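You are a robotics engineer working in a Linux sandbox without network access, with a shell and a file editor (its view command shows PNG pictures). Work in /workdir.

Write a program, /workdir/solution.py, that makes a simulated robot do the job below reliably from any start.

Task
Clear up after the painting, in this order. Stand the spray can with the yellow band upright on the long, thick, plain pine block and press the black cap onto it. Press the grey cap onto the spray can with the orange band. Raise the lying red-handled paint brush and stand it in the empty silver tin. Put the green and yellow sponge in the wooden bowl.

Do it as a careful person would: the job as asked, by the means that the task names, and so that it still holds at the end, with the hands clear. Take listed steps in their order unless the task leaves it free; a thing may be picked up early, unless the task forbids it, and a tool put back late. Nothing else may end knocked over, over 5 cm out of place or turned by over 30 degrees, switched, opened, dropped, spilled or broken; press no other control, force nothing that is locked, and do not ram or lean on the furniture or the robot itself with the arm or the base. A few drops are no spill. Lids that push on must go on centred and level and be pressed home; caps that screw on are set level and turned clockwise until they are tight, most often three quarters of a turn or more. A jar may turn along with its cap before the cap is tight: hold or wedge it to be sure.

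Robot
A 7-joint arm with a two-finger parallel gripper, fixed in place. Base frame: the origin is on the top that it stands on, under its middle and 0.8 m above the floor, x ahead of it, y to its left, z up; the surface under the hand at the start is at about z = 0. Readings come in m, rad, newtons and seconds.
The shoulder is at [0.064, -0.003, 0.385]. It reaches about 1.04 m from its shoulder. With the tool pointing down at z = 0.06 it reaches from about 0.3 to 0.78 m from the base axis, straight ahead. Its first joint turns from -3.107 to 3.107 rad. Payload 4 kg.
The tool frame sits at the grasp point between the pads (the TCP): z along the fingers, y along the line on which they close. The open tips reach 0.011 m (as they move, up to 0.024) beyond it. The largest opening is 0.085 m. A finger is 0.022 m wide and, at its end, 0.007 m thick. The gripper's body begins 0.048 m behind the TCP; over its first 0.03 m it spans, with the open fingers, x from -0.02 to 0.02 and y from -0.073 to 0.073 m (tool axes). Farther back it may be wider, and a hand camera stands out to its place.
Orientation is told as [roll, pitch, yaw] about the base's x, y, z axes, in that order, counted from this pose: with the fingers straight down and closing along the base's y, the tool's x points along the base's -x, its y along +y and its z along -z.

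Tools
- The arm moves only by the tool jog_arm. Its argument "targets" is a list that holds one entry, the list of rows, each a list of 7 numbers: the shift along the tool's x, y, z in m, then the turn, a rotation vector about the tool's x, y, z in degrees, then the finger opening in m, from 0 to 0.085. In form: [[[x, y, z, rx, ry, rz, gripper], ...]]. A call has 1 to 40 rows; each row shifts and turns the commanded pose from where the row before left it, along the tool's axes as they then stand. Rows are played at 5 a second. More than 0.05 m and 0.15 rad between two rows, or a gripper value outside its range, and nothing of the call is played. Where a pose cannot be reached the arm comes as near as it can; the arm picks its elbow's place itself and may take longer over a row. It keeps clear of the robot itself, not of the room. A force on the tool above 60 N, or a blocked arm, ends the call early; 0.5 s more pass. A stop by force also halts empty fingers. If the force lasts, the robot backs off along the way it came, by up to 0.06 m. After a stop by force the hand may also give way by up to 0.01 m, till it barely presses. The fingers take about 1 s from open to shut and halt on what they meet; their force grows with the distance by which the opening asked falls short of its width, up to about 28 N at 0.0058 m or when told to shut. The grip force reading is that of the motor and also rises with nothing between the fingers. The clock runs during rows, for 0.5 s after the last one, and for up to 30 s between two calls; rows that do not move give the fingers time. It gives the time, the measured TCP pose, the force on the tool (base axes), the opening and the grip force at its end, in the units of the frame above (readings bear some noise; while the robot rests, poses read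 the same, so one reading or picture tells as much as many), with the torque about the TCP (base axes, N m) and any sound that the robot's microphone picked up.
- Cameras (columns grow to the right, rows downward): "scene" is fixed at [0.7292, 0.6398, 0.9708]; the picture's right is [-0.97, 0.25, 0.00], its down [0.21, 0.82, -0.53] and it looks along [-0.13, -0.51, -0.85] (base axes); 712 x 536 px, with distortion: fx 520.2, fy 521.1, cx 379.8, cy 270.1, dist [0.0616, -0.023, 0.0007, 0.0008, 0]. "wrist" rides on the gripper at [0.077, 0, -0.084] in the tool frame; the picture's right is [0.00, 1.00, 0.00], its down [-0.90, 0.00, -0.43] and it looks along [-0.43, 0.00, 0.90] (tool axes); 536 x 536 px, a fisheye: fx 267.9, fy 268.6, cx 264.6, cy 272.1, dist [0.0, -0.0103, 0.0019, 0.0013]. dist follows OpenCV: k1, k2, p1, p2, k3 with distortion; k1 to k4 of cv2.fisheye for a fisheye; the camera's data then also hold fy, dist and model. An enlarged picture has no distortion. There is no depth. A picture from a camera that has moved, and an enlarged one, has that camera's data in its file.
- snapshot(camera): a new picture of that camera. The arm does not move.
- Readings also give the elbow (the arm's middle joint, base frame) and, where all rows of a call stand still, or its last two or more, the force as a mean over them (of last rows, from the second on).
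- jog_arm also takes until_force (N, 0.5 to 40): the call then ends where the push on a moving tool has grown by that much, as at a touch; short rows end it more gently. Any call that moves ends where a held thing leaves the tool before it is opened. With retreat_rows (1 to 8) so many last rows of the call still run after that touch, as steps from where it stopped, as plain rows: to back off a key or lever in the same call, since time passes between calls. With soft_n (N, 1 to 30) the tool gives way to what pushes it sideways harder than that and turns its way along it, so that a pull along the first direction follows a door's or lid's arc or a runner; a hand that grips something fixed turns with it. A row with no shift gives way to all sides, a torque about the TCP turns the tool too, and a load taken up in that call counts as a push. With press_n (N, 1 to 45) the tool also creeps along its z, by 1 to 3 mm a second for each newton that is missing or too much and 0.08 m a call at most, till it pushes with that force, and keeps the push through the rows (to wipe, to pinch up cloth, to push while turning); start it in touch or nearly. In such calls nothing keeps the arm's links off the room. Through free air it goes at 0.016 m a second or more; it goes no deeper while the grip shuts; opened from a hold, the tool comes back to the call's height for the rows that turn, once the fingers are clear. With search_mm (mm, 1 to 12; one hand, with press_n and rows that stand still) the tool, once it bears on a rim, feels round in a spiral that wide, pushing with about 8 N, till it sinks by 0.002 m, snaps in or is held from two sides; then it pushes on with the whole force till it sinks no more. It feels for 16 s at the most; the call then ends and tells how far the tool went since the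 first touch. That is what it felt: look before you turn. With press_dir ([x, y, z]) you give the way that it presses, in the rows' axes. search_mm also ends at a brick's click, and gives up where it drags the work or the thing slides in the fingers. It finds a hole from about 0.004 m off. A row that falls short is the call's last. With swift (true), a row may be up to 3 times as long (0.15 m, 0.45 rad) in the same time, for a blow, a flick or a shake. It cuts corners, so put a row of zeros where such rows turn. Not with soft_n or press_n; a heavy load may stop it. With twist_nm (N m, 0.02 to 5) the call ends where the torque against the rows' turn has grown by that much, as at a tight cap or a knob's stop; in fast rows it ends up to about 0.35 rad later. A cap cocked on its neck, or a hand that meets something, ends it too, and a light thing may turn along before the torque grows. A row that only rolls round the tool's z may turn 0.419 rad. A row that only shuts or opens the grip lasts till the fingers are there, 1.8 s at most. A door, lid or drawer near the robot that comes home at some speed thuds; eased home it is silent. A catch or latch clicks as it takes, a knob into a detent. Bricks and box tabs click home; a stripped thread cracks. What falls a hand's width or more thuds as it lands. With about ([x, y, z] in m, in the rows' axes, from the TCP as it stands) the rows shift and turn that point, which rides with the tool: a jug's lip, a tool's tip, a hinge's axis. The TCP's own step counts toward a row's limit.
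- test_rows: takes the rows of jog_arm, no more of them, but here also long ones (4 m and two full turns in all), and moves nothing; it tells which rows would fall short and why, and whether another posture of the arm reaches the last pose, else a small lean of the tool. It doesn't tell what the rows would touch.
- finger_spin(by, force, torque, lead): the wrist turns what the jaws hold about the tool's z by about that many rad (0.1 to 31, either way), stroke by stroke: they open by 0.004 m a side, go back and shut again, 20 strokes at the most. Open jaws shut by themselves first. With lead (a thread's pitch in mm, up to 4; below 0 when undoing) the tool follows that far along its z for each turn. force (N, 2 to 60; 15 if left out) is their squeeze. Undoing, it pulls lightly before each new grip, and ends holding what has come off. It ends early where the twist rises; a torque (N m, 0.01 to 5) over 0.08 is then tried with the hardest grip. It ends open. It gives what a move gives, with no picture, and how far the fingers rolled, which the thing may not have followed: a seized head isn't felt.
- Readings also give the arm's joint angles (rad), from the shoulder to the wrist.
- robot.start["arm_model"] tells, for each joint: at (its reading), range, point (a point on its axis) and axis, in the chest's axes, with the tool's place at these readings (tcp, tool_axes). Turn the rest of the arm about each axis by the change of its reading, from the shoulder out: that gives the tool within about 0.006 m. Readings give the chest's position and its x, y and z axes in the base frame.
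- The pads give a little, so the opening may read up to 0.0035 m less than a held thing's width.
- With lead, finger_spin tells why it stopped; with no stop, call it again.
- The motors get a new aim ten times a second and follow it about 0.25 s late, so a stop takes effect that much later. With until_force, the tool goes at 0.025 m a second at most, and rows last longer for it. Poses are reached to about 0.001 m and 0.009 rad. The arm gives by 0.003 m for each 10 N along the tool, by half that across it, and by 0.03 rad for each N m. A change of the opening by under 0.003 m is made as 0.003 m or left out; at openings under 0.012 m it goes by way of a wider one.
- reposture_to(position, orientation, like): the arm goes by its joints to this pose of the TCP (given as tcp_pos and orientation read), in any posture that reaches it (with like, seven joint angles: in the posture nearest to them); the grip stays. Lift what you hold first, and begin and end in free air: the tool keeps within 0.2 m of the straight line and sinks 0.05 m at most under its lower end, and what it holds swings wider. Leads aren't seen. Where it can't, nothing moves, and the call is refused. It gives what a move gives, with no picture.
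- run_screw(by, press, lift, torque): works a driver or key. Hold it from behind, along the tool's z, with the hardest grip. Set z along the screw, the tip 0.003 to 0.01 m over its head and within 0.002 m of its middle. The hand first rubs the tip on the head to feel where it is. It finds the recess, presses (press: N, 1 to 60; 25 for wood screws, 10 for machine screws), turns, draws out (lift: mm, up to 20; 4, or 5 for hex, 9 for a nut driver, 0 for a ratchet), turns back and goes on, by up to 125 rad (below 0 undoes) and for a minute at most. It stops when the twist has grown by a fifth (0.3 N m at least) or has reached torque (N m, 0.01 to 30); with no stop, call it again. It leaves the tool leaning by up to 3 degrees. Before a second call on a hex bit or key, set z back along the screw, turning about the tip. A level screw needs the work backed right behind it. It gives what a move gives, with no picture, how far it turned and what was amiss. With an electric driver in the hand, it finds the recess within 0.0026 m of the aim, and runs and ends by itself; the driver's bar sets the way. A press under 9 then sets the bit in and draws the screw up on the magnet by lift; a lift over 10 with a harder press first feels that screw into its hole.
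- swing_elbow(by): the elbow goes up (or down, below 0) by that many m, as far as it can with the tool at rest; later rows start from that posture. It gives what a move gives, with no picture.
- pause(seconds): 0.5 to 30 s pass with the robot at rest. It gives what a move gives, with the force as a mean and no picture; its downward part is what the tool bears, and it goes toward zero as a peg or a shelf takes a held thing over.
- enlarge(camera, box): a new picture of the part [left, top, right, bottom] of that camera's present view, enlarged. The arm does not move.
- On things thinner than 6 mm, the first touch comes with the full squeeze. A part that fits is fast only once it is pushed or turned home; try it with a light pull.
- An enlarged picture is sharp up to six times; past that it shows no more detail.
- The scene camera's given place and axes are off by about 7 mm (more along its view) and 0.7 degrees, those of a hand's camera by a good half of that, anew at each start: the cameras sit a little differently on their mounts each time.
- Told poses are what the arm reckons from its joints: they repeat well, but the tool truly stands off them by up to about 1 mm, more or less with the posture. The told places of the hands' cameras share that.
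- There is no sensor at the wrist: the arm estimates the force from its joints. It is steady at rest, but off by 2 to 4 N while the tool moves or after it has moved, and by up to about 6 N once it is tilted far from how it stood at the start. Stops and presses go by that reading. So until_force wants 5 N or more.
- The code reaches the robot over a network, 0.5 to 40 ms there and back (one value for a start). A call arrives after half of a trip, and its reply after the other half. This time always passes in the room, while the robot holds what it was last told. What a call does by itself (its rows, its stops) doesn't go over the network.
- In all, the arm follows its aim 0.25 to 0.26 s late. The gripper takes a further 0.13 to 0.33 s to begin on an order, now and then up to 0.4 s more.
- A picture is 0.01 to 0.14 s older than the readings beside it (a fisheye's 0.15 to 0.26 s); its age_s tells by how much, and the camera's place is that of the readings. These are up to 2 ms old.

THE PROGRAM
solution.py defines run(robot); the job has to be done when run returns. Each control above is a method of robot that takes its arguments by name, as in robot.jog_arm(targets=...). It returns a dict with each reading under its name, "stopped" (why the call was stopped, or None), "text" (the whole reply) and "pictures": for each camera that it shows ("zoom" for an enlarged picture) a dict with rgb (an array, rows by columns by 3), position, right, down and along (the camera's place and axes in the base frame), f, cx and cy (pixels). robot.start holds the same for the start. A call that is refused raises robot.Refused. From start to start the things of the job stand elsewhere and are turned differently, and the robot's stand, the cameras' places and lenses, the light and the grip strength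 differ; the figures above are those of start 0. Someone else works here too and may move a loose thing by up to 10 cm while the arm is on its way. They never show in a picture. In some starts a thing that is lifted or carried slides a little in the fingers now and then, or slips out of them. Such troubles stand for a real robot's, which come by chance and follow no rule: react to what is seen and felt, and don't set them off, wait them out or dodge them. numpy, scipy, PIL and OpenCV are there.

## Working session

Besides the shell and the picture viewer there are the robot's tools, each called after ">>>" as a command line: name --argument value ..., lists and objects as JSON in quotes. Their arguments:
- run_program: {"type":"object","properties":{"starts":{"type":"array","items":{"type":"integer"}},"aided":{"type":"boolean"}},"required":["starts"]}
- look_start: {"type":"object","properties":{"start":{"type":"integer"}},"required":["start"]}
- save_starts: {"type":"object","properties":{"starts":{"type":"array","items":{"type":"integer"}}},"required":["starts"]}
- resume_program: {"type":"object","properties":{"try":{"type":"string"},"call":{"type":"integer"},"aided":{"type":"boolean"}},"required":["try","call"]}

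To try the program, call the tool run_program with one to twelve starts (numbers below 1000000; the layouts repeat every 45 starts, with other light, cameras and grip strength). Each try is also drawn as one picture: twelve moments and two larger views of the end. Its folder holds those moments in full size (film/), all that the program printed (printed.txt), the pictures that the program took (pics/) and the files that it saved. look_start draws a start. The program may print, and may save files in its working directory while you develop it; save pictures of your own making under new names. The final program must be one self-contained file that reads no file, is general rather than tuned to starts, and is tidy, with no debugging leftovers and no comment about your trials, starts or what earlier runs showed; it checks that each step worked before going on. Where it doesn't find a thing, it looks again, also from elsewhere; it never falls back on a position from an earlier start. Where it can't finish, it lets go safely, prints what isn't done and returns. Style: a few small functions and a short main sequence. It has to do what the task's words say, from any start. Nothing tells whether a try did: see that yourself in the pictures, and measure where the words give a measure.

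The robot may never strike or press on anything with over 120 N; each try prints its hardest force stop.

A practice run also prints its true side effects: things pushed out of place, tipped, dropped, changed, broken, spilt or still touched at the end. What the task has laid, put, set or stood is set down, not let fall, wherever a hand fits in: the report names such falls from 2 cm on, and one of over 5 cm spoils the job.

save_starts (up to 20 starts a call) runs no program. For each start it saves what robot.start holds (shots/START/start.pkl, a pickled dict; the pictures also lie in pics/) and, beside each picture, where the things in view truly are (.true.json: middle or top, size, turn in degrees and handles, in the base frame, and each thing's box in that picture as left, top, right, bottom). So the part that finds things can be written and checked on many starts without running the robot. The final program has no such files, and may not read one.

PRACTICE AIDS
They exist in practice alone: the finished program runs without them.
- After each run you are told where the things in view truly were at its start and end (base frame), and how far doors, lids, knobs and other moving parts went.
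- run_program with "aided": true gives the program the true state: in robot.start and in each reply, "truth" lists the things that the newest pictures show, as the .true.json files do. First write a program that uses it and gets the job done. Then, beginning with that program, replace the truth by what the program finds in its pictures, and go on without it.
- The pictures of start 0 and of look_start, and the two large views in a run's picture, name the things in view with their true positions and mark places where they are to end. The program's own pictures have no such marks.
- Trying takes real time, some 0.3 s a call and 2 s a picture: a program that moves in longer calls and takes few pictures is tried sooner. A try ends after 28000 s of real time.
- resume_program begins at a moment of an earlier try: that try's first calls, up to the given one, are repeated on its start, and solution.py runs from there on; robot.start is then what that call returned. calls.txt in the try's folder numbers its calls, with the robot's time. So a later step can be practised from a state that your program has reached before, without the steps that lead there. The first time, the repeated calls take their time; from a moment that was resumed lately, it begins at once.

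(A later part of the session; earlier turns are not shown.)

```bash
cd /workdir; cat parts/70_look.py parts/80_act.py parts/90_main.py; cat dev/harness.py dev/build.sh dev/lib.py
```

```text
# ---------------------------------------------------------------- looking round

# Look-outs for the hand camera: heading from the scene's middle, radius, height, and the tool's own heading and tilt.
STATIONS = [(0.05, 0.4, 0.5, -1.3, 1.5), (0.1, 0.54, 0.49, 0, 1.2), (-0.15, 0.42, 0.4, -0.6, 0.35),
            (-0.55, 0.4, 0.42, -0.5, 0.45), (-0.4, 0.68, 0.3, 0, 0.9), (0, 0.7, 0.3, 0, 0.9), (0.4, 0.7, 0.3, 0, 0.8),
            (0.8, 0.66, 0.3, 0, 0.7), (0.3, 0.38, 0.4, 0.4, 0.25), (0.8, 0.38, 0.4, 0, 0.25)]
STEREO = [frame((-0.04, side, -0.019)) for side in (0.045, -0.045)]
# How far each kind of thing may settle, along and about the base's axes, once it is let go.
PLAY = {"can": [0.005, 0.005, 0, 0, 0, 0], "cap": [0.004, 0.004, 0.004, 0, 0, 0],
        "brush": [0.012, 0.012, 0.003, 0.2, 0.2, 0.3], "sponge": [0.008, 0.008, 0.005, 0.15, 0.15, 0.2]}


def travel(hand, room, joints):
    route = room.route(hand.joints, joints, room.gauge(hand.opening, hand.load, hand.held))
    if not route:
        raise Trouble("no clear way for the arm")
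    for posture in route:
        hand.swing(posture)


def visit(hand, room, pose, beside=()):
    """Take the empty hand to a pose if it is well clear there and at the steps `beside` it; tells whether it did."""
    postures = [room.arm.postures(pose @ step)[:1] for step in (np.eye(4), *beside)]
    gauge = room.gauge(hand.opening)
    route = all(postures) and gauge(np.vstack(postures)).min() > 0.035 and room.route(hand.joints, postures[0][0], gauge)
    for posture in route or ():
        hand.swing(posture)
    return bool(route)


def tour(hand, room):
    """Go round the look-outs, and yield the tool's pose at each."""
    for turn, radius, height, yaw, tilt in STATIONS:
        heading = room.arm.heading(room.middle) + turn
        pose = aim(room.arm.polar(heading, radius, height), heading + yaw, tilt)
        if visit(hand, room, pose, STEREO):
            yield pose


def vantages(hand, room, name):
    """Go to one place after another from which the hand camera sees where a thing was last, and yield there."""
    middle = room.skin(name).mean(0)
    poses = [aim(middle, room.arm.heading(middle) + turn, tilt) @ frame((0, 0, -0.2))
             for turn in np.arange(-2, 2.1, 0.5) for tilt in (0.3, 0.6, 0.9)]
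    seen = []
    for pose in sorted(poses, key=lambda pose: np.dot(gap(pose, hand.pose), (3, 1))):
        if len(seen) < 3 and all(gap(pose, other)[0] > 0.1 for other in seen) and visit(hand, room, pose):
            seen.append(pose)
            yield


def rests(name):
    """The ways in which a thing may lie on the bench: as it stood, or as it may have fallen."""
    height = SHAPES[name].height
    fallen = {"can": frame((-height / 2, 0, 0.033), (0, np.pi / 2, 0)), "sponge": frame(height * UP, (np.pi, 0, 0))}
    return [np.eye(4)] + [fallen[kind(name)]] * (kind(name) in fallen) if kind(name) in fallen else [np.eye(4)]


def open_spots(room, name, middle, radius):
    """Spots of the bench round a middle that no other known thing covers."""
    spots = middle * [1, 1, 0] + grid_of(radius, 0.01)
    others = [room.skin(other) for other in room.things if other != name and other not in room.unsure]
    others = np.vstack([stand_points(room.arm)] + [skin for skin in others if skin[:, 2].min() < 0.01])
    return spots[cKDTree(others[:, :2]).query(spots[:, :2])[0] > 0.02]


def survey(hand, room):
    """Tour the look-outs, calibrate the cameras, map the obstacles and find the things."""
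    views, clouds = [], []

    def points():
        placed = [(carry(view.pose, cloud), np.linalg.norm(cloud, axis=1)) for view, cloud in zip(views, clouds)]
        return np.vstack([cloud[reach < np.where(cloud[:, 2] > 0.07, 0.9, 0.68)] for cloud, reach in placed])

    for pose in tour(hand, room):
        triple = hand.look(["wrist"])
        for step in STEREO:
            hand.jog(pose @ step)
            triple += hand.look(["wrist"])
        views.append(triple[0])
        clouds.append(surface(*triple))
        room.map(points())
    views += hand.look(["scene"])
    calibrate(views, room.middle)
    room.things = find_all(views, open_spots(room, None, room.middle, 0.75))
    room.unsure -= set(room.things)
    room.map(points())


def best_on_bench(room, name, views, middle, radius):
    spots = open_spots(room, name, middle, radius)
    return max((search(SHAPES[name], rest, views, spots, 2)[0] for rest in rests(name)), key=lambda item: item[1])


def find_again(hand, room, name):
    """Look for a thing where it was last, from several sides, and then all over the bench."""
    views, score = [], 0
    hand.fingers(OPEN)
    for _ in vantages(hand, room, name) if name in room.things else ():
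        views += hand.look()
        pose, score = room.things[name], 0
        if pose[2, 3] > 0.005 and kind(name) in PLAY:
            pose, score = refine(SHAPES[name], pose, views, PLAY[kind(name)])
        if score < SURE:
            pose, score = max((pose, score), best_on_bench(room, name, views, pose[:3, 3], 0.2), key=lambda item: item[1])
        if score > SURE:
            break
    if score < FOUND:
        views = [hand.look(["wrist"])[0] for _ in tour(hand, room)] + hand.look(["scene"])
        pose, score = best_on_bench(room, name, views, room.middle, 0.75)
    if score < FOUND:
        raise Trouble(f"the {name} is nowhere to be seen")
    room.things[name] = pose
    room.unsure.discard(name)


def follow_load(hand, views):
    """Note how the thing in the hand has slid or swung between the pads."""
    shape, tool = SHAPES[hand.load], hand.pose
    before = likeness(shape, (tool @ hand.held)[None], views, 0.0015)[0]
    pose, score = max((refine(shape, tool @ hand.held, views, size * np.array([0.004, 0, 0.004, 0, 0.05, 0]), tool)
                       for size in (1, 4)), key=lambda item: item[1])
    if score > max(FOUND, before + 0.04):
        hand.held = np.linalg.inv(tool) @ pose


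def follow_thing(room, name, views):
    """Bring a resting thing's pose up to date; raises a Trouble if its place is in view but empty."""
    shape, last = SHAPES[name], room.things[name]
    pose, score = slide(shape, last, views)
    if score < SURE:
        rest = shifted(last, -last[:3, 3] * [1, 1, 0])
        other, likeness_there = search(shape, rest, views, open_spots(room, name, last[:3, 3], 0.14), 2)[0]
        if likeness_there > max(FOUND, score + 0.08):
            pose, score = other, likeness_there
    shown = [view.sample(view.mask, carry(pose, shape.skin), False).mean() for view in views]
    if score > FOUND and (shown[0] > 0.3 or gap(pose, last)[0] > 0.006):
        room.things[name] = pose
    if score < 0.22 and max(shown) > 0.7:
        room.unsure.add(name)
        raise Trouble(f"the {name} isn't where it was")


def watch(hand, room, name):
    """Look at what the hand holds and at the thing that it is heading for."""
    views = hand.look()
    hand.check()
    if hand.load:
        follow_load(hand, views)
        views = [view.past(carry(hand.pose @ hand.held, SHAPES[hand.load].skin)) for view in views]
    if name:
        follow_thing(room, name, views)


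# ---------------------------------------------------------------- handling

def close_in(hand, room, target, way, stops, wanted):
    """Go down a way, looking at the target at each stop. `wanted()` gives the tool's last pose as then known."""
    for stop in stops:
        for _ in range(3):
            goal = shifted(wanted(), stop)
            if hand.jog(goal, until_force=9) or gap(hand.pose, goal)[0] > 0.01:
                room.blocked.append(way.pose)
                raise Trouble(hand.reading["stopped"] or "the hand fell short")
            watch(hand, room, target)
            if np.any(np.greater(gap(wanted(), way.pose), (0.015, 0.2))):
                raise Trouble("things have moved")
            if np.all(np.less(gap(hand.pose, shifted(wanted(), stop)), (0.003, 0.05))):
                break
        hand.trail.append(hand.pose)


def reach_for(hand, room, name, way, opening, stops):
    """Bring the empty hand down a way to a thing; returns the way's last pose, corrected for where the thing is."""
    relative = np.linalg.inv(room.things[name]) @ way.pose
    travel(hand, room, way.top)
    hand.fingers(opening)
    close_in(hand, room, name, way, stops, lambda: room.things[name] @ relative)
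    return room.things[name] @ relative


def take(hand, room, name, grip, way):
    reach_for(hand, room, name, way, grip.taking, way.stops)
    hand.fingers(grip.holding)
    if not hand.holds() or abs(hand.opening - grip.width) > 0.007:
        hand.fingers(grip.taking)
        room.unsure.add(name)
        raise Trouble("the fingers missed it")
    hand.load, hand.held, hand.grip = name, np.linalg.inv(grip.pose), grip
    hand.back_out()
    watch(hand, room, None)


def draw(hand, room, name, way, shift):
    """Draw a soft thing over the bench under the finger tips."""
    pose = reach_for(hand, room, name, way, RAKE, way.stops[:-1])
    hand.trail = [shifted(pose, shift + 0.1 * UP)]
    room.things[name] = shifted(room.things[name], shift)
    room.unsure.add(name)
    for goal in (pose, shifted(pose, shift)):
        hand.jog(goal, pace=0.007, until_force=15)
        hand.check()
    hand.back_out()


def press_home(hand):
    """Push the held cap down, a little at a time, until it snaps on; then ease off."""
    for _ in range(24):
        if "snap" in str(hand.reading.get("heard")) or hand.reading["ft_force"][2] > 48:
            break
        hand.jog(shifted(hand.pose, -0.0015 * UP))
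    snapped = "snap" in str(hand.reading.get("heard"))
    hand.jog(shifted(hand.pose, max(hand.reading["ft_force"][2] - 3, 0) / 3300 * UP))
    if not snapped:
        raise Trouble("it didn't snap on")


def let_go(hand, room, pose):
    """Open the fingers on a thing that should now be at this pose, and back away."""
    room.things[hand.load] = pose
    room.unsure.add(hand.load)
    hand.load = hand.held = None
    hand.fingers(hand.grip.leaving)
    hand.back_out()


def put(hand, room, host, limit):
    """Set the held thing down on its host or, if there is no good way to that, on a free place of the bench."""
    name = hand.load
    way = host and way_to_put(room, name, hand.held, hand.grip.leaving, host, goals_for(room, name, host), limit)
    if not way:
        host, way = None, way_to_put(room, name, hand.held, hand.grip.leaving, None, free_places(room, name))
    if not way:
        raise Trouble("no way to put it down")
    seat = np.linalg.inv(room.things.get(host, np.eye(4))) @ way.pose @ hand.held

    def wanted():
        return room.things.get(host, np.eye(4)) @ seat @ np.linalg.inv(hand.held)

    travel(hand, room, way.top)
    close_in(hand, room, host, way, way.stops[:-1], wanted)
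    hand.jog(shifted(wanted(), -0.006 * UP), pace=0.0015, until_force=6)
    if gap(hand.pose, wanted())[0] > 0.02 or not hand.holds():
        raise Trouble("it didn't come down to its place")
    if host and kind(name) == "cap":
        press_home(hand)
    let_go(hand, room, wanted() @ hand.held)


def fetch(hand, room, name, host, limit):
    """Take a thing with a grip that serves to put it on its host or, failing that, bring it into easier reach."""
    choose = grip_chooser(room, name, host)
    if plan := choose(room.things[name], limit):
        take(hand, room, name, *plan)
    elif name == "sponge" and (plan := plan_draw(room, name, choose, limit)):
        draw(hand, room, name, *plan)
    elif plan := grip_chooser(room, name, None)(room.things[name], limit):
        take(hand, room, name, *plan)
    else:
        raise Trouble("no way to take it")


def recover(hand, room):
    """After a trouble: note a lost load, and get back into free air."""
    for _ in range(4):
        try:
            hand.reading = hand.robot.pause(seconds=0.5)
            if hand.load and not hand.holds():
                let_go(hand, room, frame(hand.pose[:3, 3] * [1, 1, 0]))
            hand.back_out()
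            return
        except Trouble as trouble:
            print(f"backing out: {trouble}")
    hand.trail = []


# ---------------------------------------------------------------- the job

STEPS = [("yellow can", "block"), ("black cap", "yellow can"), ("grey cap", "orange can"), ("brush", "tin"),
         ("sponge", "bowl")]
# Where the middle of each kind of thing belongs in the frame of its host, and how far it may be off.
HOMES = {"can": ((0, 0, 0.128), (0.068, 0.015, 0.01)), "cap": ((0, 0, 0.173), (0.012, 0.012, 0.012)),
         "brush": ((0, 0, 0.11), (0.04, 0.04, 0.025)), "sponge": ((0, 0, 0.04), (0.04, 0.04, 0.025))}


def is_home(room, name, host):
    middle = carry(np.linalg.inv(room.things[host]) @ room.things[name], SHAPES[name].height / 2 * UP)
    place, leeway = HOMES[kind(name)]
    return bool(np.all(np.abs(middle - place) < leeway))


def bring_home(hand, room, name, host):
    """Get a thing to its host, trying again after each trouble; tells whether it has been seen there."""
    for attempt in range(12):
        try:
            if not hand.load:
                for thing in room.unsure & {name, host}:
                    find_again(hand, room, thing)
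                if is_home(room, name, host):
                    return True
                fetch(hand, room, name, host, 3.5 + 0.5 * attempt)
            if hand.load:
                put(hand, room, None if host in room.unsure else host, 3.5 + 0.5 * attempt)
        except Trouble as trouble:
            print(f"{name}: {trouble}")
            recover(hand, room)
    return False


def run(robot):
    hand = Hand(robot)
    room = Room(hand.arm, robot.start["pictures"]["scene"])
    survey(hand, room)
    for name, host in STEPS:
        if not bring_home(hand, room, name, host):
            print(f"not done: {name} to {host}")


import pickle as _pk,time as _tm
_N={'black spray paint can':'yellow can','gray primer spray can':'orange can','pine offcut':'block','paint brush':'brush','brush tin':'tin','sponge':'sponge','wooden candy bowl':'bowl'}
class _Spy:
    def __init__(s,r): s.r=r;s.start=r.start;s.Refused=r.Refused;s.truth=[];s.n=0;s.t=0;s.f=open('log.txt','w');s.looks=[];s.pic=0;s.seen={}
    def log(s,*a): print(f'[{s.n} {s.t:.0f}s p{s.pic}]',*a,file=s.f,flush=True)
    def __getattr__(s,k):
        def f(**kw):
            try: v=getattr(s.r,k)(**kw)
            except s.Refused as e: s.log('REFUSED',k,np.round(kw.get('like',0),2),str(e)[:150]);raise
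            s.n+=1;s.t=v.get('time',s.t)
            if k=='snapshot':
                s.pic+=1
                if kw['camera']=='wrist': s.truth=[]
                s.truth=s.truth+(v.get('truth') or [])
            if v.get('stopped') or v.get('heard'): s.log(k,'STOP',v.get('stopped'),'HEARD',v.get('heard'),np.round(v['ft_force'],1),np.round(v['tcp_pos'],4),v['opening'])
            return v
        return f
def _err(name,pose):
    c=carry(pose,SHAPES[name].height/2*UP);T=[t for t in _S.truth if _N.get(t['name'])==name or (t['name']=='lid' and 'cap' in name)]
    if not T: return f'at {np.round(c,3)}'
    t=min(T,key=lambda t:np.linalg.norm(c-t['centre']));return f'err {np.round((c-t["centre"])*1e3,1)}'
def _wrap(n,before=None,after=None):
    f=globals()[n]
    def g(*a,**k):
        if before: before(*a,**k)
        r=f(*a,**k)
        if after: after(r,*a,**k)
        return r
    globals()[n]=g
def _pack(v): return dict(rgb=cv2.imencode('.png',v.rgb)[1],mask=cv2.imencode('.png',v.mask)[1],told=v.told,focal=v.focal,centre=v.centre,fisheye=v.fisheye,dist=v.dist,fix=v.camera.fix,bench=v.camera.bench)
def _keep(what,name,pose,views,**k):
    with open('looks.pkl','ab') as f: _pk.dump(dict(what=what,name=name,pose=pose,views=[_pack(v) for v in views],truth=_S.truth,tool=_H[0].pose,opening=_H[0].opening,n=_S.n,**k),f)
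_H=[];_G=[]
def _sc(name,pose,views): return '/'.join(f'{likeness(SHAPES[name],pose[None],V,0.0015)[0]:.2f}' for V in [views]+[[v] for v in views[-2:]])+' shown '+'/'.join(f'{v.sample(v.mask,carry(pose,SHAPES[name].skin),False).mean():.1f}' for v in views[-2:])
_wrap('follow_thing',lambda room,name,views:_keep('thing',name,room.things[name],views),lambda r,room,name,views:_S.log('  thing',name,_sc(name,room.things[name],views),_err(name,room.things[name])))
def _fl(r,hand,views):
    d=hand.held@hand.grip.pose;_S.log('  load',hand.load,_sc(hand.load,hand.pose@hand.held,views),_err(hand.load,hand.pose@hand.held),'slid',np.round(d[[0,2],3]*1e3),round(turn_of(d)[1],2),round(hand.opening,4),hand.reading['grasp_force'])
_wrap('follow_load',lambda hand,views:_keep('load',hand.load,hand.pose@hand.held,views),_fl)
_look=Hand.look
def _lk(s,*a):
    v=_look(s,*a);_G[:]=(_G+v)[-2:];return v
Hand.look=_lk
def _fa(r,hand,room,name): _keep('again',name,room.things[name],_G);_S.log('found',name,_sc(name,room.things[name],_G),_err(name,room.things[name]),np.round(room.things[name][2,:3],2))
_wrap('find_again',lambda hand,room,name:_S.log('find_again',name),_fa)
_wrap('take',lambda hand,room,name,grip,way:_S.log('TAKE',name,'grip',[i for i,x in enumerate(grips_for(name)) if np.allclose(x.pose,grip.pose)],round(way.cost,2),np.round(way.end,2),np.round(way.stops[0],2)))
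_wrap('draw',lambda hand,room,name,way,shift:_S.log('DRAW',np.round(shift,2)))
_wrap('close_in',lambda hand,room,target,way,stops,wanted:hand.load and _S.log('PUT',hand.load,target,round(way.cost,2),np.round(way.end,2),np.round(way.stops[0],2)))
_wrap('let_go',lambda hand,room,pose:_S.log('let go',np.round(hand.pose[:3,3],4),np.round(hand.reading['ft_force'],1),hand.opening,np.round((hand.pose@hand.held)[:3,3],4)))
_wrap('recover',lambda hand,room:_S.log('RECOVER',np.round(hand.pose[:3,3],3)))
_wrap('visit',None,lambda r,hand,room,pose,beside=():beside and not r and _S.log('skipped station',np.round(pose[:3,3],2)))
def _sv(r,hand,room):
    _S.log('survey',{n:np.round(p[:2,3],3).tolist() for n,p in room.things.items()},room.unsure,f'cpu {_tm.process_time():.0f}')
    _pk.dump(dict(things=room.things,clutter=room.clutter.data,bench=room.bench.data,cams={k:(c.fix,c.bench) for k,c in hand.cameras.items()},start={k:v for k,v in _S.start.items() if k!='pictures'},middle=room.middle),open('room.pkl','wb'))
_wrap('survey',lambda hand,room:_H.append(hand),_sv)
_wrap('calibrate',None,lambda r,views,middle:_keep('survey',None,middle,views))
_run=run;_print=print
def run(robot):
    global _S,print
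    _S=_Spy(robot)
    def print(*a,**k):
        _print(*a,**k)
        if 'file' not in k: _S.log('>>',*a)
    _run(_S);_S.log('end',f'cpu {_tm.process_time():.0f}')
#!/bin/sh
cd /workdir; if [ "$1" = final ]; then cat parts/[0-9]*.py > solution.py; else cat parts/[0-9]*.py dev/harness.py > solution.py; fi
python -c "import solution" && python -m pyflakes solution.py 2>/dev/null; wc -l solution.py
import glob,sys,pickle,json,time
sys.path.insert(0,'/workdir/dev')
from mont import mont
for _f in sorted(glob.glob('/workdir/parts/[0-9]*.py')): exec(compile(open(_f).read(),_f,'exec'))
np.set_printoptions(precision=3,suppress=True,linewidth=200)
def start(s): return pickle.load(open(f'/workdir/shots/{s}/start.pkl','rb'))
def loadpic(f):
    p=json.load(open(f[:-4]+'.json')); p['rgb']=cv2.imread(f)[:,:,::-1].copy(); return p
def plotcloud(P,yaw=-45,out='view/a.png',rng=(-.4,1.1,-.5,1.3),S=600,extra=None):
    Q=P@Rotation.from_euler('z',yaw,degrees=True).as_matrix()
    def draw(u,v,w,sel,rng):
        im=np.zeros((int((rng[3]-rng[2])*S),int((rng[1]-rng[0])*S),3),np.uint8)
        x=((u-rng[0])*S).astype(int);y=((rng[3]-v)*S).astype(int);ok=sel&(x>=0)&(y>=0)&(x<im.shape[1])&(y<im.shape[0])
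        o=np.argsort(w[ok]);col=cv2.applyColorMap(np.clip(np.sqrt(np.clip(Q[ok,2][o],0,1)/0.7)*255+10,0,255).astype(np.uint8),cv2.COLORMAP_TURBO)[:,0]
        im[y[ok][o],x[ok][o]]=col
        for g in np.arange(-1,1.5,.1):
            xx=int((g-rng[0])*S);yy=int((rng[3]-g)*S)
            if 0<=xx<im.shape[1]: im[::6,xx]=120;cv2.putText(im,f'{g:.1f}',(xx,12),0,.4,(255,255,255))
            if 0<=yy<im.shape[0]: im[yy,::6]=120;cv2.putText(im,f'{g:.1f}',(0,yy),0,.4,(255,255,255))
        return im
    a=draw(Q[:,0],Q[:,1],Q[:,2],Q[:,2]>-.05,rng);b=draw(Q[:,0],Q[:,2],Q[:,1],(Q[:,1]<1.1)&(Q[:,1]>.25),(rng[0],rng[1],-.1,1.1))
    mont([a,b],2,out)
import os
def surveys():
    out={}
    for f in sorted(glob.glob('/workdir/runs/*/survey.pkl')):
        n=f.split('/')[-2]
        if int(n[:3])>=15 or n=='012_start1': out[int(n.split('start')[1])]=f
    return out
NAMES={'black spray paint can':'yellow can','gray primer spray can':'orange can','pine offcut':'block','paint brush':'brush','brush tin':'tin','sponge':'sponge','wooden candy bowl':'bowl'}
def truths(D):
    T={};lids=[]
    for d in [x for t in D['tri'] for x in t]+D['scenes']:
        for t in d['truth'] or []:
            if t['name'] in NAMES:
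                yaw=np.radians(t.get('yaw',0))
                if t['name']=='sponge':
                    c=np.array(t['corners'])[:,:2];e=max((c[1]-c[0],c[2]-c[1]),key=np.linalg.norm);yaw=np.arctan2(e[1],e[0])
                T[NAMES[t['name']]]=np.array([*t['centre'][:2],yaw])
            if t['name']=='lid' and not any(np.hypot(*(np.array(t['centre'][:2])-l))<.02 for l in lids): lids.append(np.array(t['centre'][:2]))
    if len(lids)==2:
        b=T['block'][:2];lids.sort(key=lambda l:np.linalg.norm(l-b));T['black cap']=np.r_[lids[0],0];T['grey cap']=np.r_[lids[1],0]
    return T
def load(s,recal=False):
    f=surveys()[s];D=pickle.load(open(f,'rb'));arm=Arm(D['start']);sc=D['start']['pictures']['scene']
    mid=sc['position']-sc['along']*sc['position'][2]/sc['along'][2]
    cams={k:Camera(np.eye(4),np.zeros(3)) for k in('wrist','scene')}
    mk=lambda d:View(d['pic'],cams[d['cam']],arm.balls(d['q'],hand_balls(OPEN)))
    if recal or not os.path.exists(f+'.cal'):
        calibrate([mk(t[0]) for t in D['tri']]+[mk(d) for d in D['scenes'][-1:]],mid);pickle.dump({k:(c.fix,c.bench) for k,c in cams.items()},open(f+'.cal','wb'))
    cams={k:Camera(*v) for k,v in pickle.load(open(f+'.cal','rb')).items()}
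    D.update(arm=arm,cams=cams,mid=mid,V=[[mk(d) for d in t] for t in D['tri']],S=[mk(d) for d in D['scenes']],T=truths(D))
    return D
def overlay(v,shape,pose,half=None,size=300,im=None):
    eye=carry(np.linalg.inv(pose),v.eye);fr=np.sum(shape.normals*(eye-shape.faces),1)>0;a,b=fr[shape.sides];vis=(a!=b)|(shape.marked&(a|b))
    A=v.pixels(carry(pose,shape.edges-shape.tangents/2))[vis];B=v.pixels(carry(pose,shape.edges+shape.tangents/2))[vis]
    c=(A.min(0)+A.max(0))/2;half=half or np.ptp(A,axis=0).max()*.7+4;k=size/2/half
    M=np.array([[k,0,size/2-k*c[0]],[0,k,size/2-k*c[1]]]);im=cv2.warpAffine((v.rgb[:,:,::-1]*(.6+.4*v.mask[...,None])).astype(np.uint8),M,(size,size),flags=cv2.INTER_CUBIC)
    for p,q in zip(A,B): cv2.line(im,tuple(((p*k+M[:,2])*16).astype(int)),tuple((((p+q)/2*k+M[:,2])*16).astype(int)),(255,255,0),1,16,4)
    return im
def cloud(s):
    f=surveys()[s]+'.cloud'
    if not os.path.exists(f):
        D=load(s);P=[]
        for t in D['V']:
            p=carry(t[0].pose,surface(*t));P.append((p,np.linalg.norm(p-t[0].eye,axis=1)))
        pickle.dump((P,D['T']),open(f,'wb'))
    return pickle.load(open(f,'rb'))
def unpack(d):
    v=View.__new__(View);v.rgb=cv2.imdecode(d['rgb'],1);v.mask=cv2.imdecode(d['mask'],0);v.camera=Camera(d['fix'],d['bench']);v.fields={}
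    for k in('told','focal','centre','fisheye','dist'): setattr(v,k,d[k])
    v.tones=np.log(v.rgb.astype(np.float32)+12)@OPPONENTS;return v
def looks(run):
    out=[]
    with open(f'/workdir/runs/{run}/looks.pkl','rb') as f:
        while True:
            try: out.append(pickle.load(f))
            except EOFError: return out
def true_of(L,name=None):
    name=name or L['name'];c=carry(L['pose'],SHAPES[name].height/2*UP)
    T=[t for t in L['truth'] if NAMES.get(t['name'])==name or (t['name']=='lid' and 'cap' in name)]
    return min(T,key=lambda t:np.linalg.norm(c-t['centre'])) if T else None
```

```bash
cd /workdir; ls runs/019_start47; cut -c1-220 runs/019_start47/log.txt | grep -v "^\[.*\]   thing\|^\[.*\]   load" | head -80
```

```text
calls.txt
film
film.png
log.txt
looks.pkl
pics
printed.txt
room.pkl
solution.py
[44 53s p12] skipped station [ 0.73 -0.1   0.3 ]
[93 98s p28] survey {'yellow can': [0.723, 0.601], 'orange can': [0.509, 0.007], 'black cap': [0.297, 0.055], 'grey cap': [0.368, -0.029], 'tin': [1.053, 0.077], 'bowl': [0.425, -0.27], 'block': [0.297, 0.282], 'sponge':
[93 98s p28] TAKE yellow can grip [0] 0.13 [ 0.71  1.37  0.    1.13  0.13 -0.56 -0.08] [0.   0.   0.18]
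[122 160s p38] jog_arm STOP stopped in row 4: the held thing left the tool; the commanded pose is now the measured one HEARD thud [-2.   1.1 -0.1] [0.7181 0.5977 0.2777] 0.0382
[122 160s p38] >> yellow can: stopped in row 4: the held thing left the tool; the commanded pose is now the measured one
[122 160s p38] RECOVER [0.718 0.598 0.278]
[123 161s p38] let go [0.7181 0.5977 0.2778] [-1.7  1.3  0.7] 0.0 [0.722  0.6013 0.1728]
[125 164s p38] find_again yellow can
[147 196s p44] skipped station [ 0.73 -0.1   0.3 ]
[167 218s p50] >> yellow can: the yellow can is nowhere to be seen
[167 218s p50] RECOVER [0.245 0.332 0.4  ]
[168 228s p50] find_again yellow can
[192 263s p56] skipped station [ 0.73 -0.1   0.3 ]
[212 288s p62] found yellow can 0.17/0.14/0.17 shown 0.3/0.2 err [4.8 1.5 0. ] [-1.  0.  0.]
[212 288s p62] >> yellow can: no way to take it
[212 288s p62] RECOVER [0.245 0.333 0.4  ]
[213 298s p62] >> yellow can: no way to take it
[213 298s p62] RECOVER [0.245 0.333 0.4  ]
[214 299s p62] >> yellow can: no way to take it
[214 299s p62] RECOVER [0.245 0.333 0.4  ]
[215 300s p62] >> yellow can: no way to take it
[215 300s p62] RECOVER [0.245 0.333 0.4  ]
[216 302s p62] >> yellow can: no way to take it
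[216 302s p62] RECOVER [0.245 0.333 0.4  ]
[217 303s p62] >> yellow can: no way to take it
[217 303s p62] RECOVER [0.245 0.333 0.4  ]
[218 304s p62] >> yellow can: no way to take it
[218 304s p62] RECOVER [0.245 0.333 0.4  ]
[219 305s p62] >> yellow can: no way to take it
[219 305s p62] RECOVER [0.245 0.333 0.4  ]
[220 306s p62] >> yellow can: no way to take it
[220 306s p62] RECOVER [0.245 0.333 0.4  ]
[221 307s p62] >> yellow can: no way to take it
[221 307s p62] RECOVER [0.245 0.333 0.4  ]
[222 308s p62] >> not done: yellow can to block
[222 308s p62] TAKE black cap grip [1] 1.14 [ 0.18  0.89  0.    2.43  0.43 -0.1   2.28] [0.   0.   0.14]
[255 351s p72] PUT black cap None 0.38 [ 1.07  1.01  0.    1.6   0.    0.43 -0.  ] [0.   0.   0.14]
[268 369s p78] jog_arm STOP stopped in row 40: the force on the tool changed by as much as was asked; the commanded pose now lies on the row's line, as far along as the tool got HEARD None [-0.2 -1.3 -1.2] [0.3204 0.4805
[268 369s p78] let go [0.3204 0.4805 0.0308] [-0.2 -1.3 -1.2] 0.0647 [ 3.200e-01  4.795e-01 -3.000e-04]
[272 376s p78] find_again black cap
[277 380s p80] found black cap 0.68/0.65/0.64 shown 1.0/1.0 err [ 0.5 -1.2  0. ] [0. 0. 1.]
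[277 380s p80] TAKE black cap grip [0] 0.13 [ 1.07  1.05  0.    1.48  0.    0.62 -0.03] [0.   0.   0.14]
[304 406s p90] PUT black cap None 0.38 [ 1.07  1.05  0.    1.48  0.    0.62 -0.  ] [0.   0.   0.14]
[321 426s p98] jog_arm STOP stopped in row 40: the force on the tool changed by as much as was asked; the commanded pose now lies on the row's line, as far along as the tool got HEARD None [-0.7 -1.4 -0.5] [0.3219 0.4833
[321 426s p98] let go [0.3219 0.4833 0.0299] [-0.7 -1.4 -0.5] 0.0651 [0.3212 0.4818 0.0007]
[325 433s p98] find_again black cap
[330 437s p100] found black cap 0.69/0.65/0.64 shown 1.0/1.0 err [-0.1 -0.9  0. ] [0. 0. 1.]
[330 437s p100] TAKE black cap grip [0] 0.13 [ 1.07  1.05  0.    1.47  0.    0.62 -0.03] [0.   0.   0.14]
[357 463s p110] PUT black cap None 0.38 [ 1.07  1.05  0.    1.48  0.    0.62 -0.  ] [0.   0.   0.14]
[370 481s p116] jog_arm STOP stopped in row 39: the force on the tool changed by as much as was asked; the commanded pose now lies on the row's line, as far along as the tool got HEARD None [-1.7  2.1  0.7] [0.3217 0.483
[370 481s p116] let go [0.3217 0.4834 0.0302] [-1.7  2.1  0.7] 0.0647 [0.321  0.4821 0.0012]
[374 487s p116] find_again black cap
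[379 491s p118] found black cap 0.68/0.64/0.64 shown 1.0/1.0 err [ 0.8 -0.8  0. ] [0. 0. 1.]
[379 491s p118] TAKE black cap grip [0] 0.13 [ 1.07  1.05  0.    1.47  0.    0.62 -0.03] [0.   0.   0.14]
[406 518s p128] PUT black cap None 0.38 [ 1.07  1.05  0.    1.48  0.    0.62 -0.  ] [0.   0.   0.14]
[419 536s p134] jog_arm STOP stopped in row 40: the force on the tool changed by as much as was asked; the commanded pose now lies on the row's line, as far along as the tool got HEARD None [0.7 1.3 2.1] [0.3203 0.4804 0
[419 536s p134] let go [0.3203 0.4804 0.0295] [0.7 1.3 2.1] 0.0651 [0.3203 0.4802 0.0005]
[423 542s p134] find_again black cap
[428 547s p136] found black cap 0.69/0.66/0.64 shown 1.0/1.0 err [ 0.2 -0.5  0. ] [0. 0. 1.]
[428 547s p136] TAKE black cap grip [0] 0.13 [ 1.07  1.05  0.    1.47  0.    0.62 -0.03] [0.   0.   0.14]
[455 574s p146] PUT black cap None 0.38 [ 1.07  1.05  0.    1.51  0.    0.56 -0.  ] [0.   0.   0.14]
[472 593s p154] jog_arm STOP stopped in row 38: the force on the tool changed by as much as was asked; the commanded pose now lies on the row's line, as far along as the tool got HEARD None [-1.3 -0.4  1.8] [0.3212 0.481
[472 593s p154] let go [0.3212 0.4816 0.0199] [-1.3 -0.4  1.8] 0.0647 [0.3206 0.4807 0.0006]
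[476 600s p154] find_again black cap
[481 604s p156] found black cap 0.68/0.65/0.64 shown 1.0/1.0 err [ 0.4 -1.   0. ] [0. 0. 1.]
[481 604s p156] TAKE black cap grip [0] 0.13 [ 1.07  1.05  0.    1.48  0.    0.62 -0.03] [0.   0.   0.14]
[508 630s p166] PUT black cap None 0.38 [ 1.07  1.05  0.    1.48  0.    0.62 -0.  ] [0.   0.   0.14]
[521 648s p172] jog_arm STOP stopped in row 39: the force on the tool changed by as much as was asked; the commanded pose now lies on the row's line, as far along as the tool got HEARD None [-1.3  0.7 -2.1] [0.3196 0.481
[521 648s p172] let go [0.3196 0.481  0.0296] [-1.3  0.7 -2.1] 0.0647 [0.3197 0.4811 0.0006]
[525 655s p172] find_again black cap
[530 659s p174] found black cap 0.68/0.64/0.63 shown 1.0/1.0 err [ 0.7 -0.9  0. ] [0. 0. 1.]
[530 659s p174] TAKE black cap grip [0] 0.13 [ 1.07  1.05  0.    1.48  0.    0.62 -0.03] [0.   0.   0.14]
[557 685s p184] PUT black cap None 0.38 [ 1.07  1.08  0.    1.39  0.    0.74 -0.  ] [0.   0.   0.14]
[570 703s p190] jog_arm STOP stopped in row 40: the force on the tool changed by as much as was asked; the commanded pose now lies on the row's line, as far along as the tool got HEARD None [-0.5 -1.1  0.4] [0.3216 0.481
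[570 703s p190] let go [0.3216 0.4814 0.0313] [-0.5 -1.1  0.4] 0.0651 [0.3206 0.4798 0.002 ]
[574 709s p190] find_again black cap
[579 714s p192] found black cap 0.69/0.65/0.64 shown 1.0/1.0 err [ 0.8 -0.7  0. ] [0. 0. 1.]
[579 714s p192] TAKE black cap grip [0] 0.13 [ 1.07  1.05  0.    1.47  0.    0.62 -0.02] [0.   0.   0.14]
[606 740s p202] PUT black cap None 0.38 [ 1.07  1.05  0.    1.48  0.    0.62 -0.  ] [0.   0.   0.14]
[619 758s p208] jog_arm STOP stopped in row 38: the force on the tool changed by as much as was asked; the commanded pose now lies on the row's line, as far along as the tool got HEARD None [-0.4  0.1 -0.2] [0.3199 0.480
```

```bash
cd /workdir; cut -c1-220 runs/019_start55/log.txt | grep -v "^\[.*\]   thing\|^\[.*\]   load" | head -60; echo; cut -c1-220 runs/019_start77/log.txt | grep -v "^\[.*\]   thing\|^\[.*\]   load" | grep -v "find_again" | head -40
```

```text
[44 54s p12] skipped station [0.74 0.01 0.3 ]
[93 100s p28] survey {'yellow can': [0.556, 0.642], 'orange can': [0.613, -0.002], 'black cap': [0.404, 0.162], 'grey cap': [0.475, 0.078], 'tin': [0.707, 0.219], 'bowl': [0.444, -0.092], 'block': [0.376, 0.359], 'sponge
[93 100s p28] >> yellow can: no way to take it
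[93 100s p28] RECOVER [0.138 0.33  0.408]
[94 131s p28] >> yellow can: no way to take it
[94 131s p28] RECOVER [0.138 0.33  0.408]
[95 132s p28] >> yellow can: no way to take it
[95 132s p28] RECOVER [0.138 0.33  0.408]
[96 134s p28] >> yellow can: no way to take it
[96 134s p28] RECOVER [0.138 0.33  0.408]
[97 135s p28] >> yellow can: no way to take it
[97 135s p28] RECOVER [0.138 0.33  0.408]
[98 136s p28] >> yellow can: no way to take it
[98 136s p28] RECOVER [0.138 0.33  0.408]
[99 137s p28] >> yellow can: no way to take it
[99 137s p28] RECOVER [0.138 0.33  0.408]
[100 138s p28] >> yellow can: no way to take it
[100 138s p28] RECOVER [0.138 0.33  0.408]
[101 140s p28] >> yellow can: no way to take it
[101 140s p28] RECOVER [0.138 0.33  0.408]
[102 141s p28] >> yellow can: no way to take it
[102 141s p28] RECOVER [0.138 0.33  0.408]
[103 142s p28] >> yellow can: no way to take it
[103 142s p28] RECOVER [0.138 0.33  0.408]
[104 143s p28] >> yellow can: no way to take it
[104 143s p28] RECOVER [0.138 0.33  0.408]
[105 144s p28] >> not done: yellow can to block
[105 144s p28] TAKE black cap grip [3] 2.51 [ 0.79  0.95  0.    2.25 -1.2  -0.47 -0.13] [0.   0.   0.14]
[134 178s p38] REFUSED reposture_to [ 0.85  0.78 -0.02  1.39 -0.98  0.3   0.32] it found no way there; nothing moved
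[137 186s p38] PUT black cap yellow can 0.27 [ 0.94  1.13  0.    0.77  0.09  0.8  -0.2 ] [0.   0.   0.13]
[158 210s p44] jog_arm STOP None HEARD snap [-2.9 -3.2 16.7] [0.5599 0.6459 0.1854] 0.0648
[159 210s p44] let go [0.5597 0.6454 0.1853] [-1.8 -2.  12. ] 0.0648 [0.5585 0.6442 0.146 ]
[163 218s p44] find_again black cap
[168 221s p46] found black cap 0.68/0.65/0.63 shown 1.0/1.0 err [ 1.  -1.2 -4.2] [-0.  0.  1.]
[168 221s p46] TAKE grey cap grip [1] 0.62 [ 0.18  0.9   0.    2.05 -0.08  0.1   0.16] [0.   0.   0.14]
[198 256s p56] PUT grey cap orange can 0.38 [ 0.03  0.76  0.    1.53  0.07  0.78 -0.6 ] [-0.06  0.03  0.12]
[211 273s p62] jog_arm STOP stopped in row 35: the force on the tool changed by as much as was asked; the commanded pose now lies on the row's line, as far along as the tool got HEARD None [ 0.2 -0.5  0.6] [ 0.6139 -0.00
[220 280s p62] jog_arm STOP None HEARD snap [-5.  -2.  19.2] [ 0.6146 -0.0036  0.1784] 0.0651
[221 280s p62] let go [ 0.6147 -0.0035  0.1784] [-3.4 -1.6 13. ] 0.0651 [ 0.6149 -0.0037  0.1474]
[225 288s p62] find_again grey cap
[230 291s p64] found grey cap 0.75/0.80/0.61 shown 1.0/1.0 err [ 0.3 -0.6 -0.7] [-0. -0.  1.]
[230 291s p64] TAKE brush grip [1] 0.36 [ 0.86  1.22  0.    1.03 -0.    0.9   1.39] [0.   0.   0.12]
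[264 334s p74] PUT brush tin 0.35 [ 0.6   1.39  0.    1.84 -0.6  -1.64 -0.05] [0.  0.  0.2]
[285 359s p84] jog_arm STOP stopped in row 37: the force on the tool changed by as much as was asked; the commanded pose now lies on the row's line, as far along as the tool got HEARD None [0.3 1.2 5. ] [0.6882 0.2194 0.
[285 359s p84] let go [0.6882 0.2194 0.1521] [0.3 1.2 5. ] 0.0241 [0.7154 0.2195 0.1184]
[290 368s p84] find_again brush
[309 393s p90] found brush 0.37/0.29/0.39 shown 1.0/1.0 err [ 3.6 -0.8 -0.9] [-1.   -0.01 -0.02]
[309 393s p90] TAKE sponge grip [3] 0.99 [0.76 1.44 0.   0.5  0.12 0.98 2.69] [0.   0.   0.13]
[344 444s p100] PUT sponge bowl 1.49 [0.2  1.08 0.   1.62 0.59 1.03 0.38] [0.03 0.06 0.12]
[357 462s p106] let go [ 0.4561 -0.0694  0.0555] [1.6 1.7 5.8] 0.0466 [ 0.4431 -0.0917  0.0263]
[361 469s p106] find_again sponge
[370 484s p108] found sponge 0.50/0.57/0.34 shown 1.0/0.8 err [-2.1 -3.6  0.1] [0.16 0.05 0.99]
[370 484s p108] end cpu 64

[44 56s p12] skipped station [ 0.74 -0.01  0.3 ]
[93 102s p28] survey {'yellow can': [0.671, 0.433], 'orange can': [0.543, 0.228], 'black cap': [0.402, 0.163], 'grey cap': [0.473, 0.078], 'tin': [1.053, 0.111], 'bowl': [0.519, -0.142], 'block': [0.394, 0.406], 'sponge'
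[93 102s p28] TAKE yellow can grip [0] 0.13 [ 0.68  1.23  0.    1.72 -0.17 -1.01  0.03] [0.   0.   0.18]
[129 175s p40] PUT yellow can block 0.28 [ 0.34  1.13  0.    2.14  1.15 -1.26  0.13] [0.   0.   0.11]
[142 190s p46] jog_arm STOP stopped in row 24: the force on the tool changed by as much as was asked; the commanded pose now lies on the row's line, as far along as the tool got HEARD None [ 2.4  3.4 -1. ] [0.3937 0.3992
[142 190s p46] let go [0.3937 0.3992 0.1434] [ 2.4  3.4 -1. ] 0.0656 [0.3938 0.4038 0.0374]
[156 211s p48] found yellow can 0.52/0.50/0.48 shown 1.0/1.0 err [-1.4  0.2 -0.3] [-0. -0.  1.]
[156 211s p48] TAKE black cap grip [0] 0.18 [ 0.44  0.89  0.    2.09 -0.    0.16 -0.44] [0.   0.   0.14]
[187 250s p58] PUT black cap yellow can 0.29 [ 0.87  0.63  0.    1.63 -0.02  0.77  0.14] [0.   0.   0.13]
[200 267s p64] jog_arm STOP stopped in row 35: the force on the tool changed by as much as was asked; the commanded pose now lies on the row's line, as far along as the tool got HEARD None [ 0.2 -0.8  2.7] [0.3929 0.4034
[219 281s p64] jog_arm STOP None HEARD snap [-2.2 -3.2 25.3] [0.3944 0.4057 0.2031] 0.066
[220 282s p64] let go [0.3942 0.4054 0.2032] [ 0.3  0.1 12.7] 0.066 [0.3947 0.4062 0.1729]
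[229 293s p66] found black cap 0.71/0.69/0.65 shown 1.0/1.0 err [-1.9 -1.1 -1.3] [-0. -0.  1.]
[229 293s p66] TAKE grey cap grip [0] 0.11 [ 0.19  0.92  0.    1.95 -0.    0.28  0.08] [0.   0.   0.14]
[256 321s p76] reposture_to STOP the held thing left the tool; the commanded pose is now the measured one HEARD thud [0.2 2.2 4.5] [0.526  0.1603 0.2409] 0.0464
[256 321s p76] >> grey cap: the held thing left the tool; the commanded pose is now the measured one
[256 321s p76] RECOVER [0.526 0.16  0.241]
[257 322s p76] let go [0.5245 0.1561 0.237 ] [-0.5 -1.   0.5] 0.0 [0.5243 0.1558 0.2073]
[281 357s p82] skipped station [ 0.74 -0.01  0.3 ]
[300 377s p88] found grey cap 0.43/0.41/0.40 shown 1.0/1.0 err [ 406.1  -69.3 -185. ] [0. 0. 1.]
[300 377s p88] TAKE grey cap grip [3] 2.54 [ 0.51  1.4   0.    0.64  0.32  0.73 -0.71] [0.   0.   0.14]
[329 415s p98] PUT grey cap orange can 0.41 [ 0.41  0.6   0.    2.03 -0.97  0.06  1.07] [0.   0.   0.13]
[342 428s p104] jog_arm STOP stopped in row 14: the force on the tool changed by as much as was asked; the commanded pose now lies on the row's line, as far along as the tool got HEARD None [-1.   2.9  3.4] [0.5432 0.227
[342 428s p104] >> grey cap: it didn't come down to its place
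[342 428s p104] RECOVER [0.543 0.228 0.216]
[347 434s p104] PUT grey cap orange can 0.41 [ 0.41  0.6   0.    2.03 -0.97  0.06  1.07] [0.   0.   0.13]
[360 447s p110] jog_arm STOP stopped in row 15: the force on the tool changed by as much as was asked; the commanded pose now lies on the row's line, as far along as the tool got HEARD None [-1.6  1.7  3.1] [0.5432 0.228
[360 447s p110] >> grey cap: it didn't come down to its place
[360 447s p110] RECOVER [0.543 0.228 0.217]
[365 453s p110] PUT grey cap orange can 0.41 [ 0.41  0.6   0.    2.03 -0.97  0.06  1.07] [0.   0.   0.13]
[382 468s p118] jog_arm STOP stopped in row 14: the force on the tool changed by as much as was asked; the commanded pose now lies on the row's line, as far along as the tool got HEARD None [-1.3  1.8  3.1] [0.5411 0.227
[382 468s p118] >> grey cap: it didn't come down to its place
[382 468s p118] RECOVER [0.541 0.227 0.217]
[388 478s p118] PUT grey cap orange can 0.34 [ 0.4   0.6   0.    2.09  0.67 -0.1  -0.56] [0.   0.   0.13]
[392 480s p120] >> grey cap: things have moved
[392 480s p120] RECOVER [0.541 0.227 0.314]
[394 484s p120] PUT grey cap orange can 0.24 [ 0.42  0.62  0.    1.86 -0.1   0.33  0.19] [0.   0.   0.13]
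[407 497s p126] jog_arm STOP stopped in row 15: the force on the tool changed by as much as was asked; the commanded pose now lies on the row's line, as far along as the tool got HEARD None [-1.2  1.3  2.5] [0.5442 0.228
[407 497s p126] >> grey cap: it didn't come down to its place
[407 497s p126] RECOVER [0.544 0.229 0.218]
```

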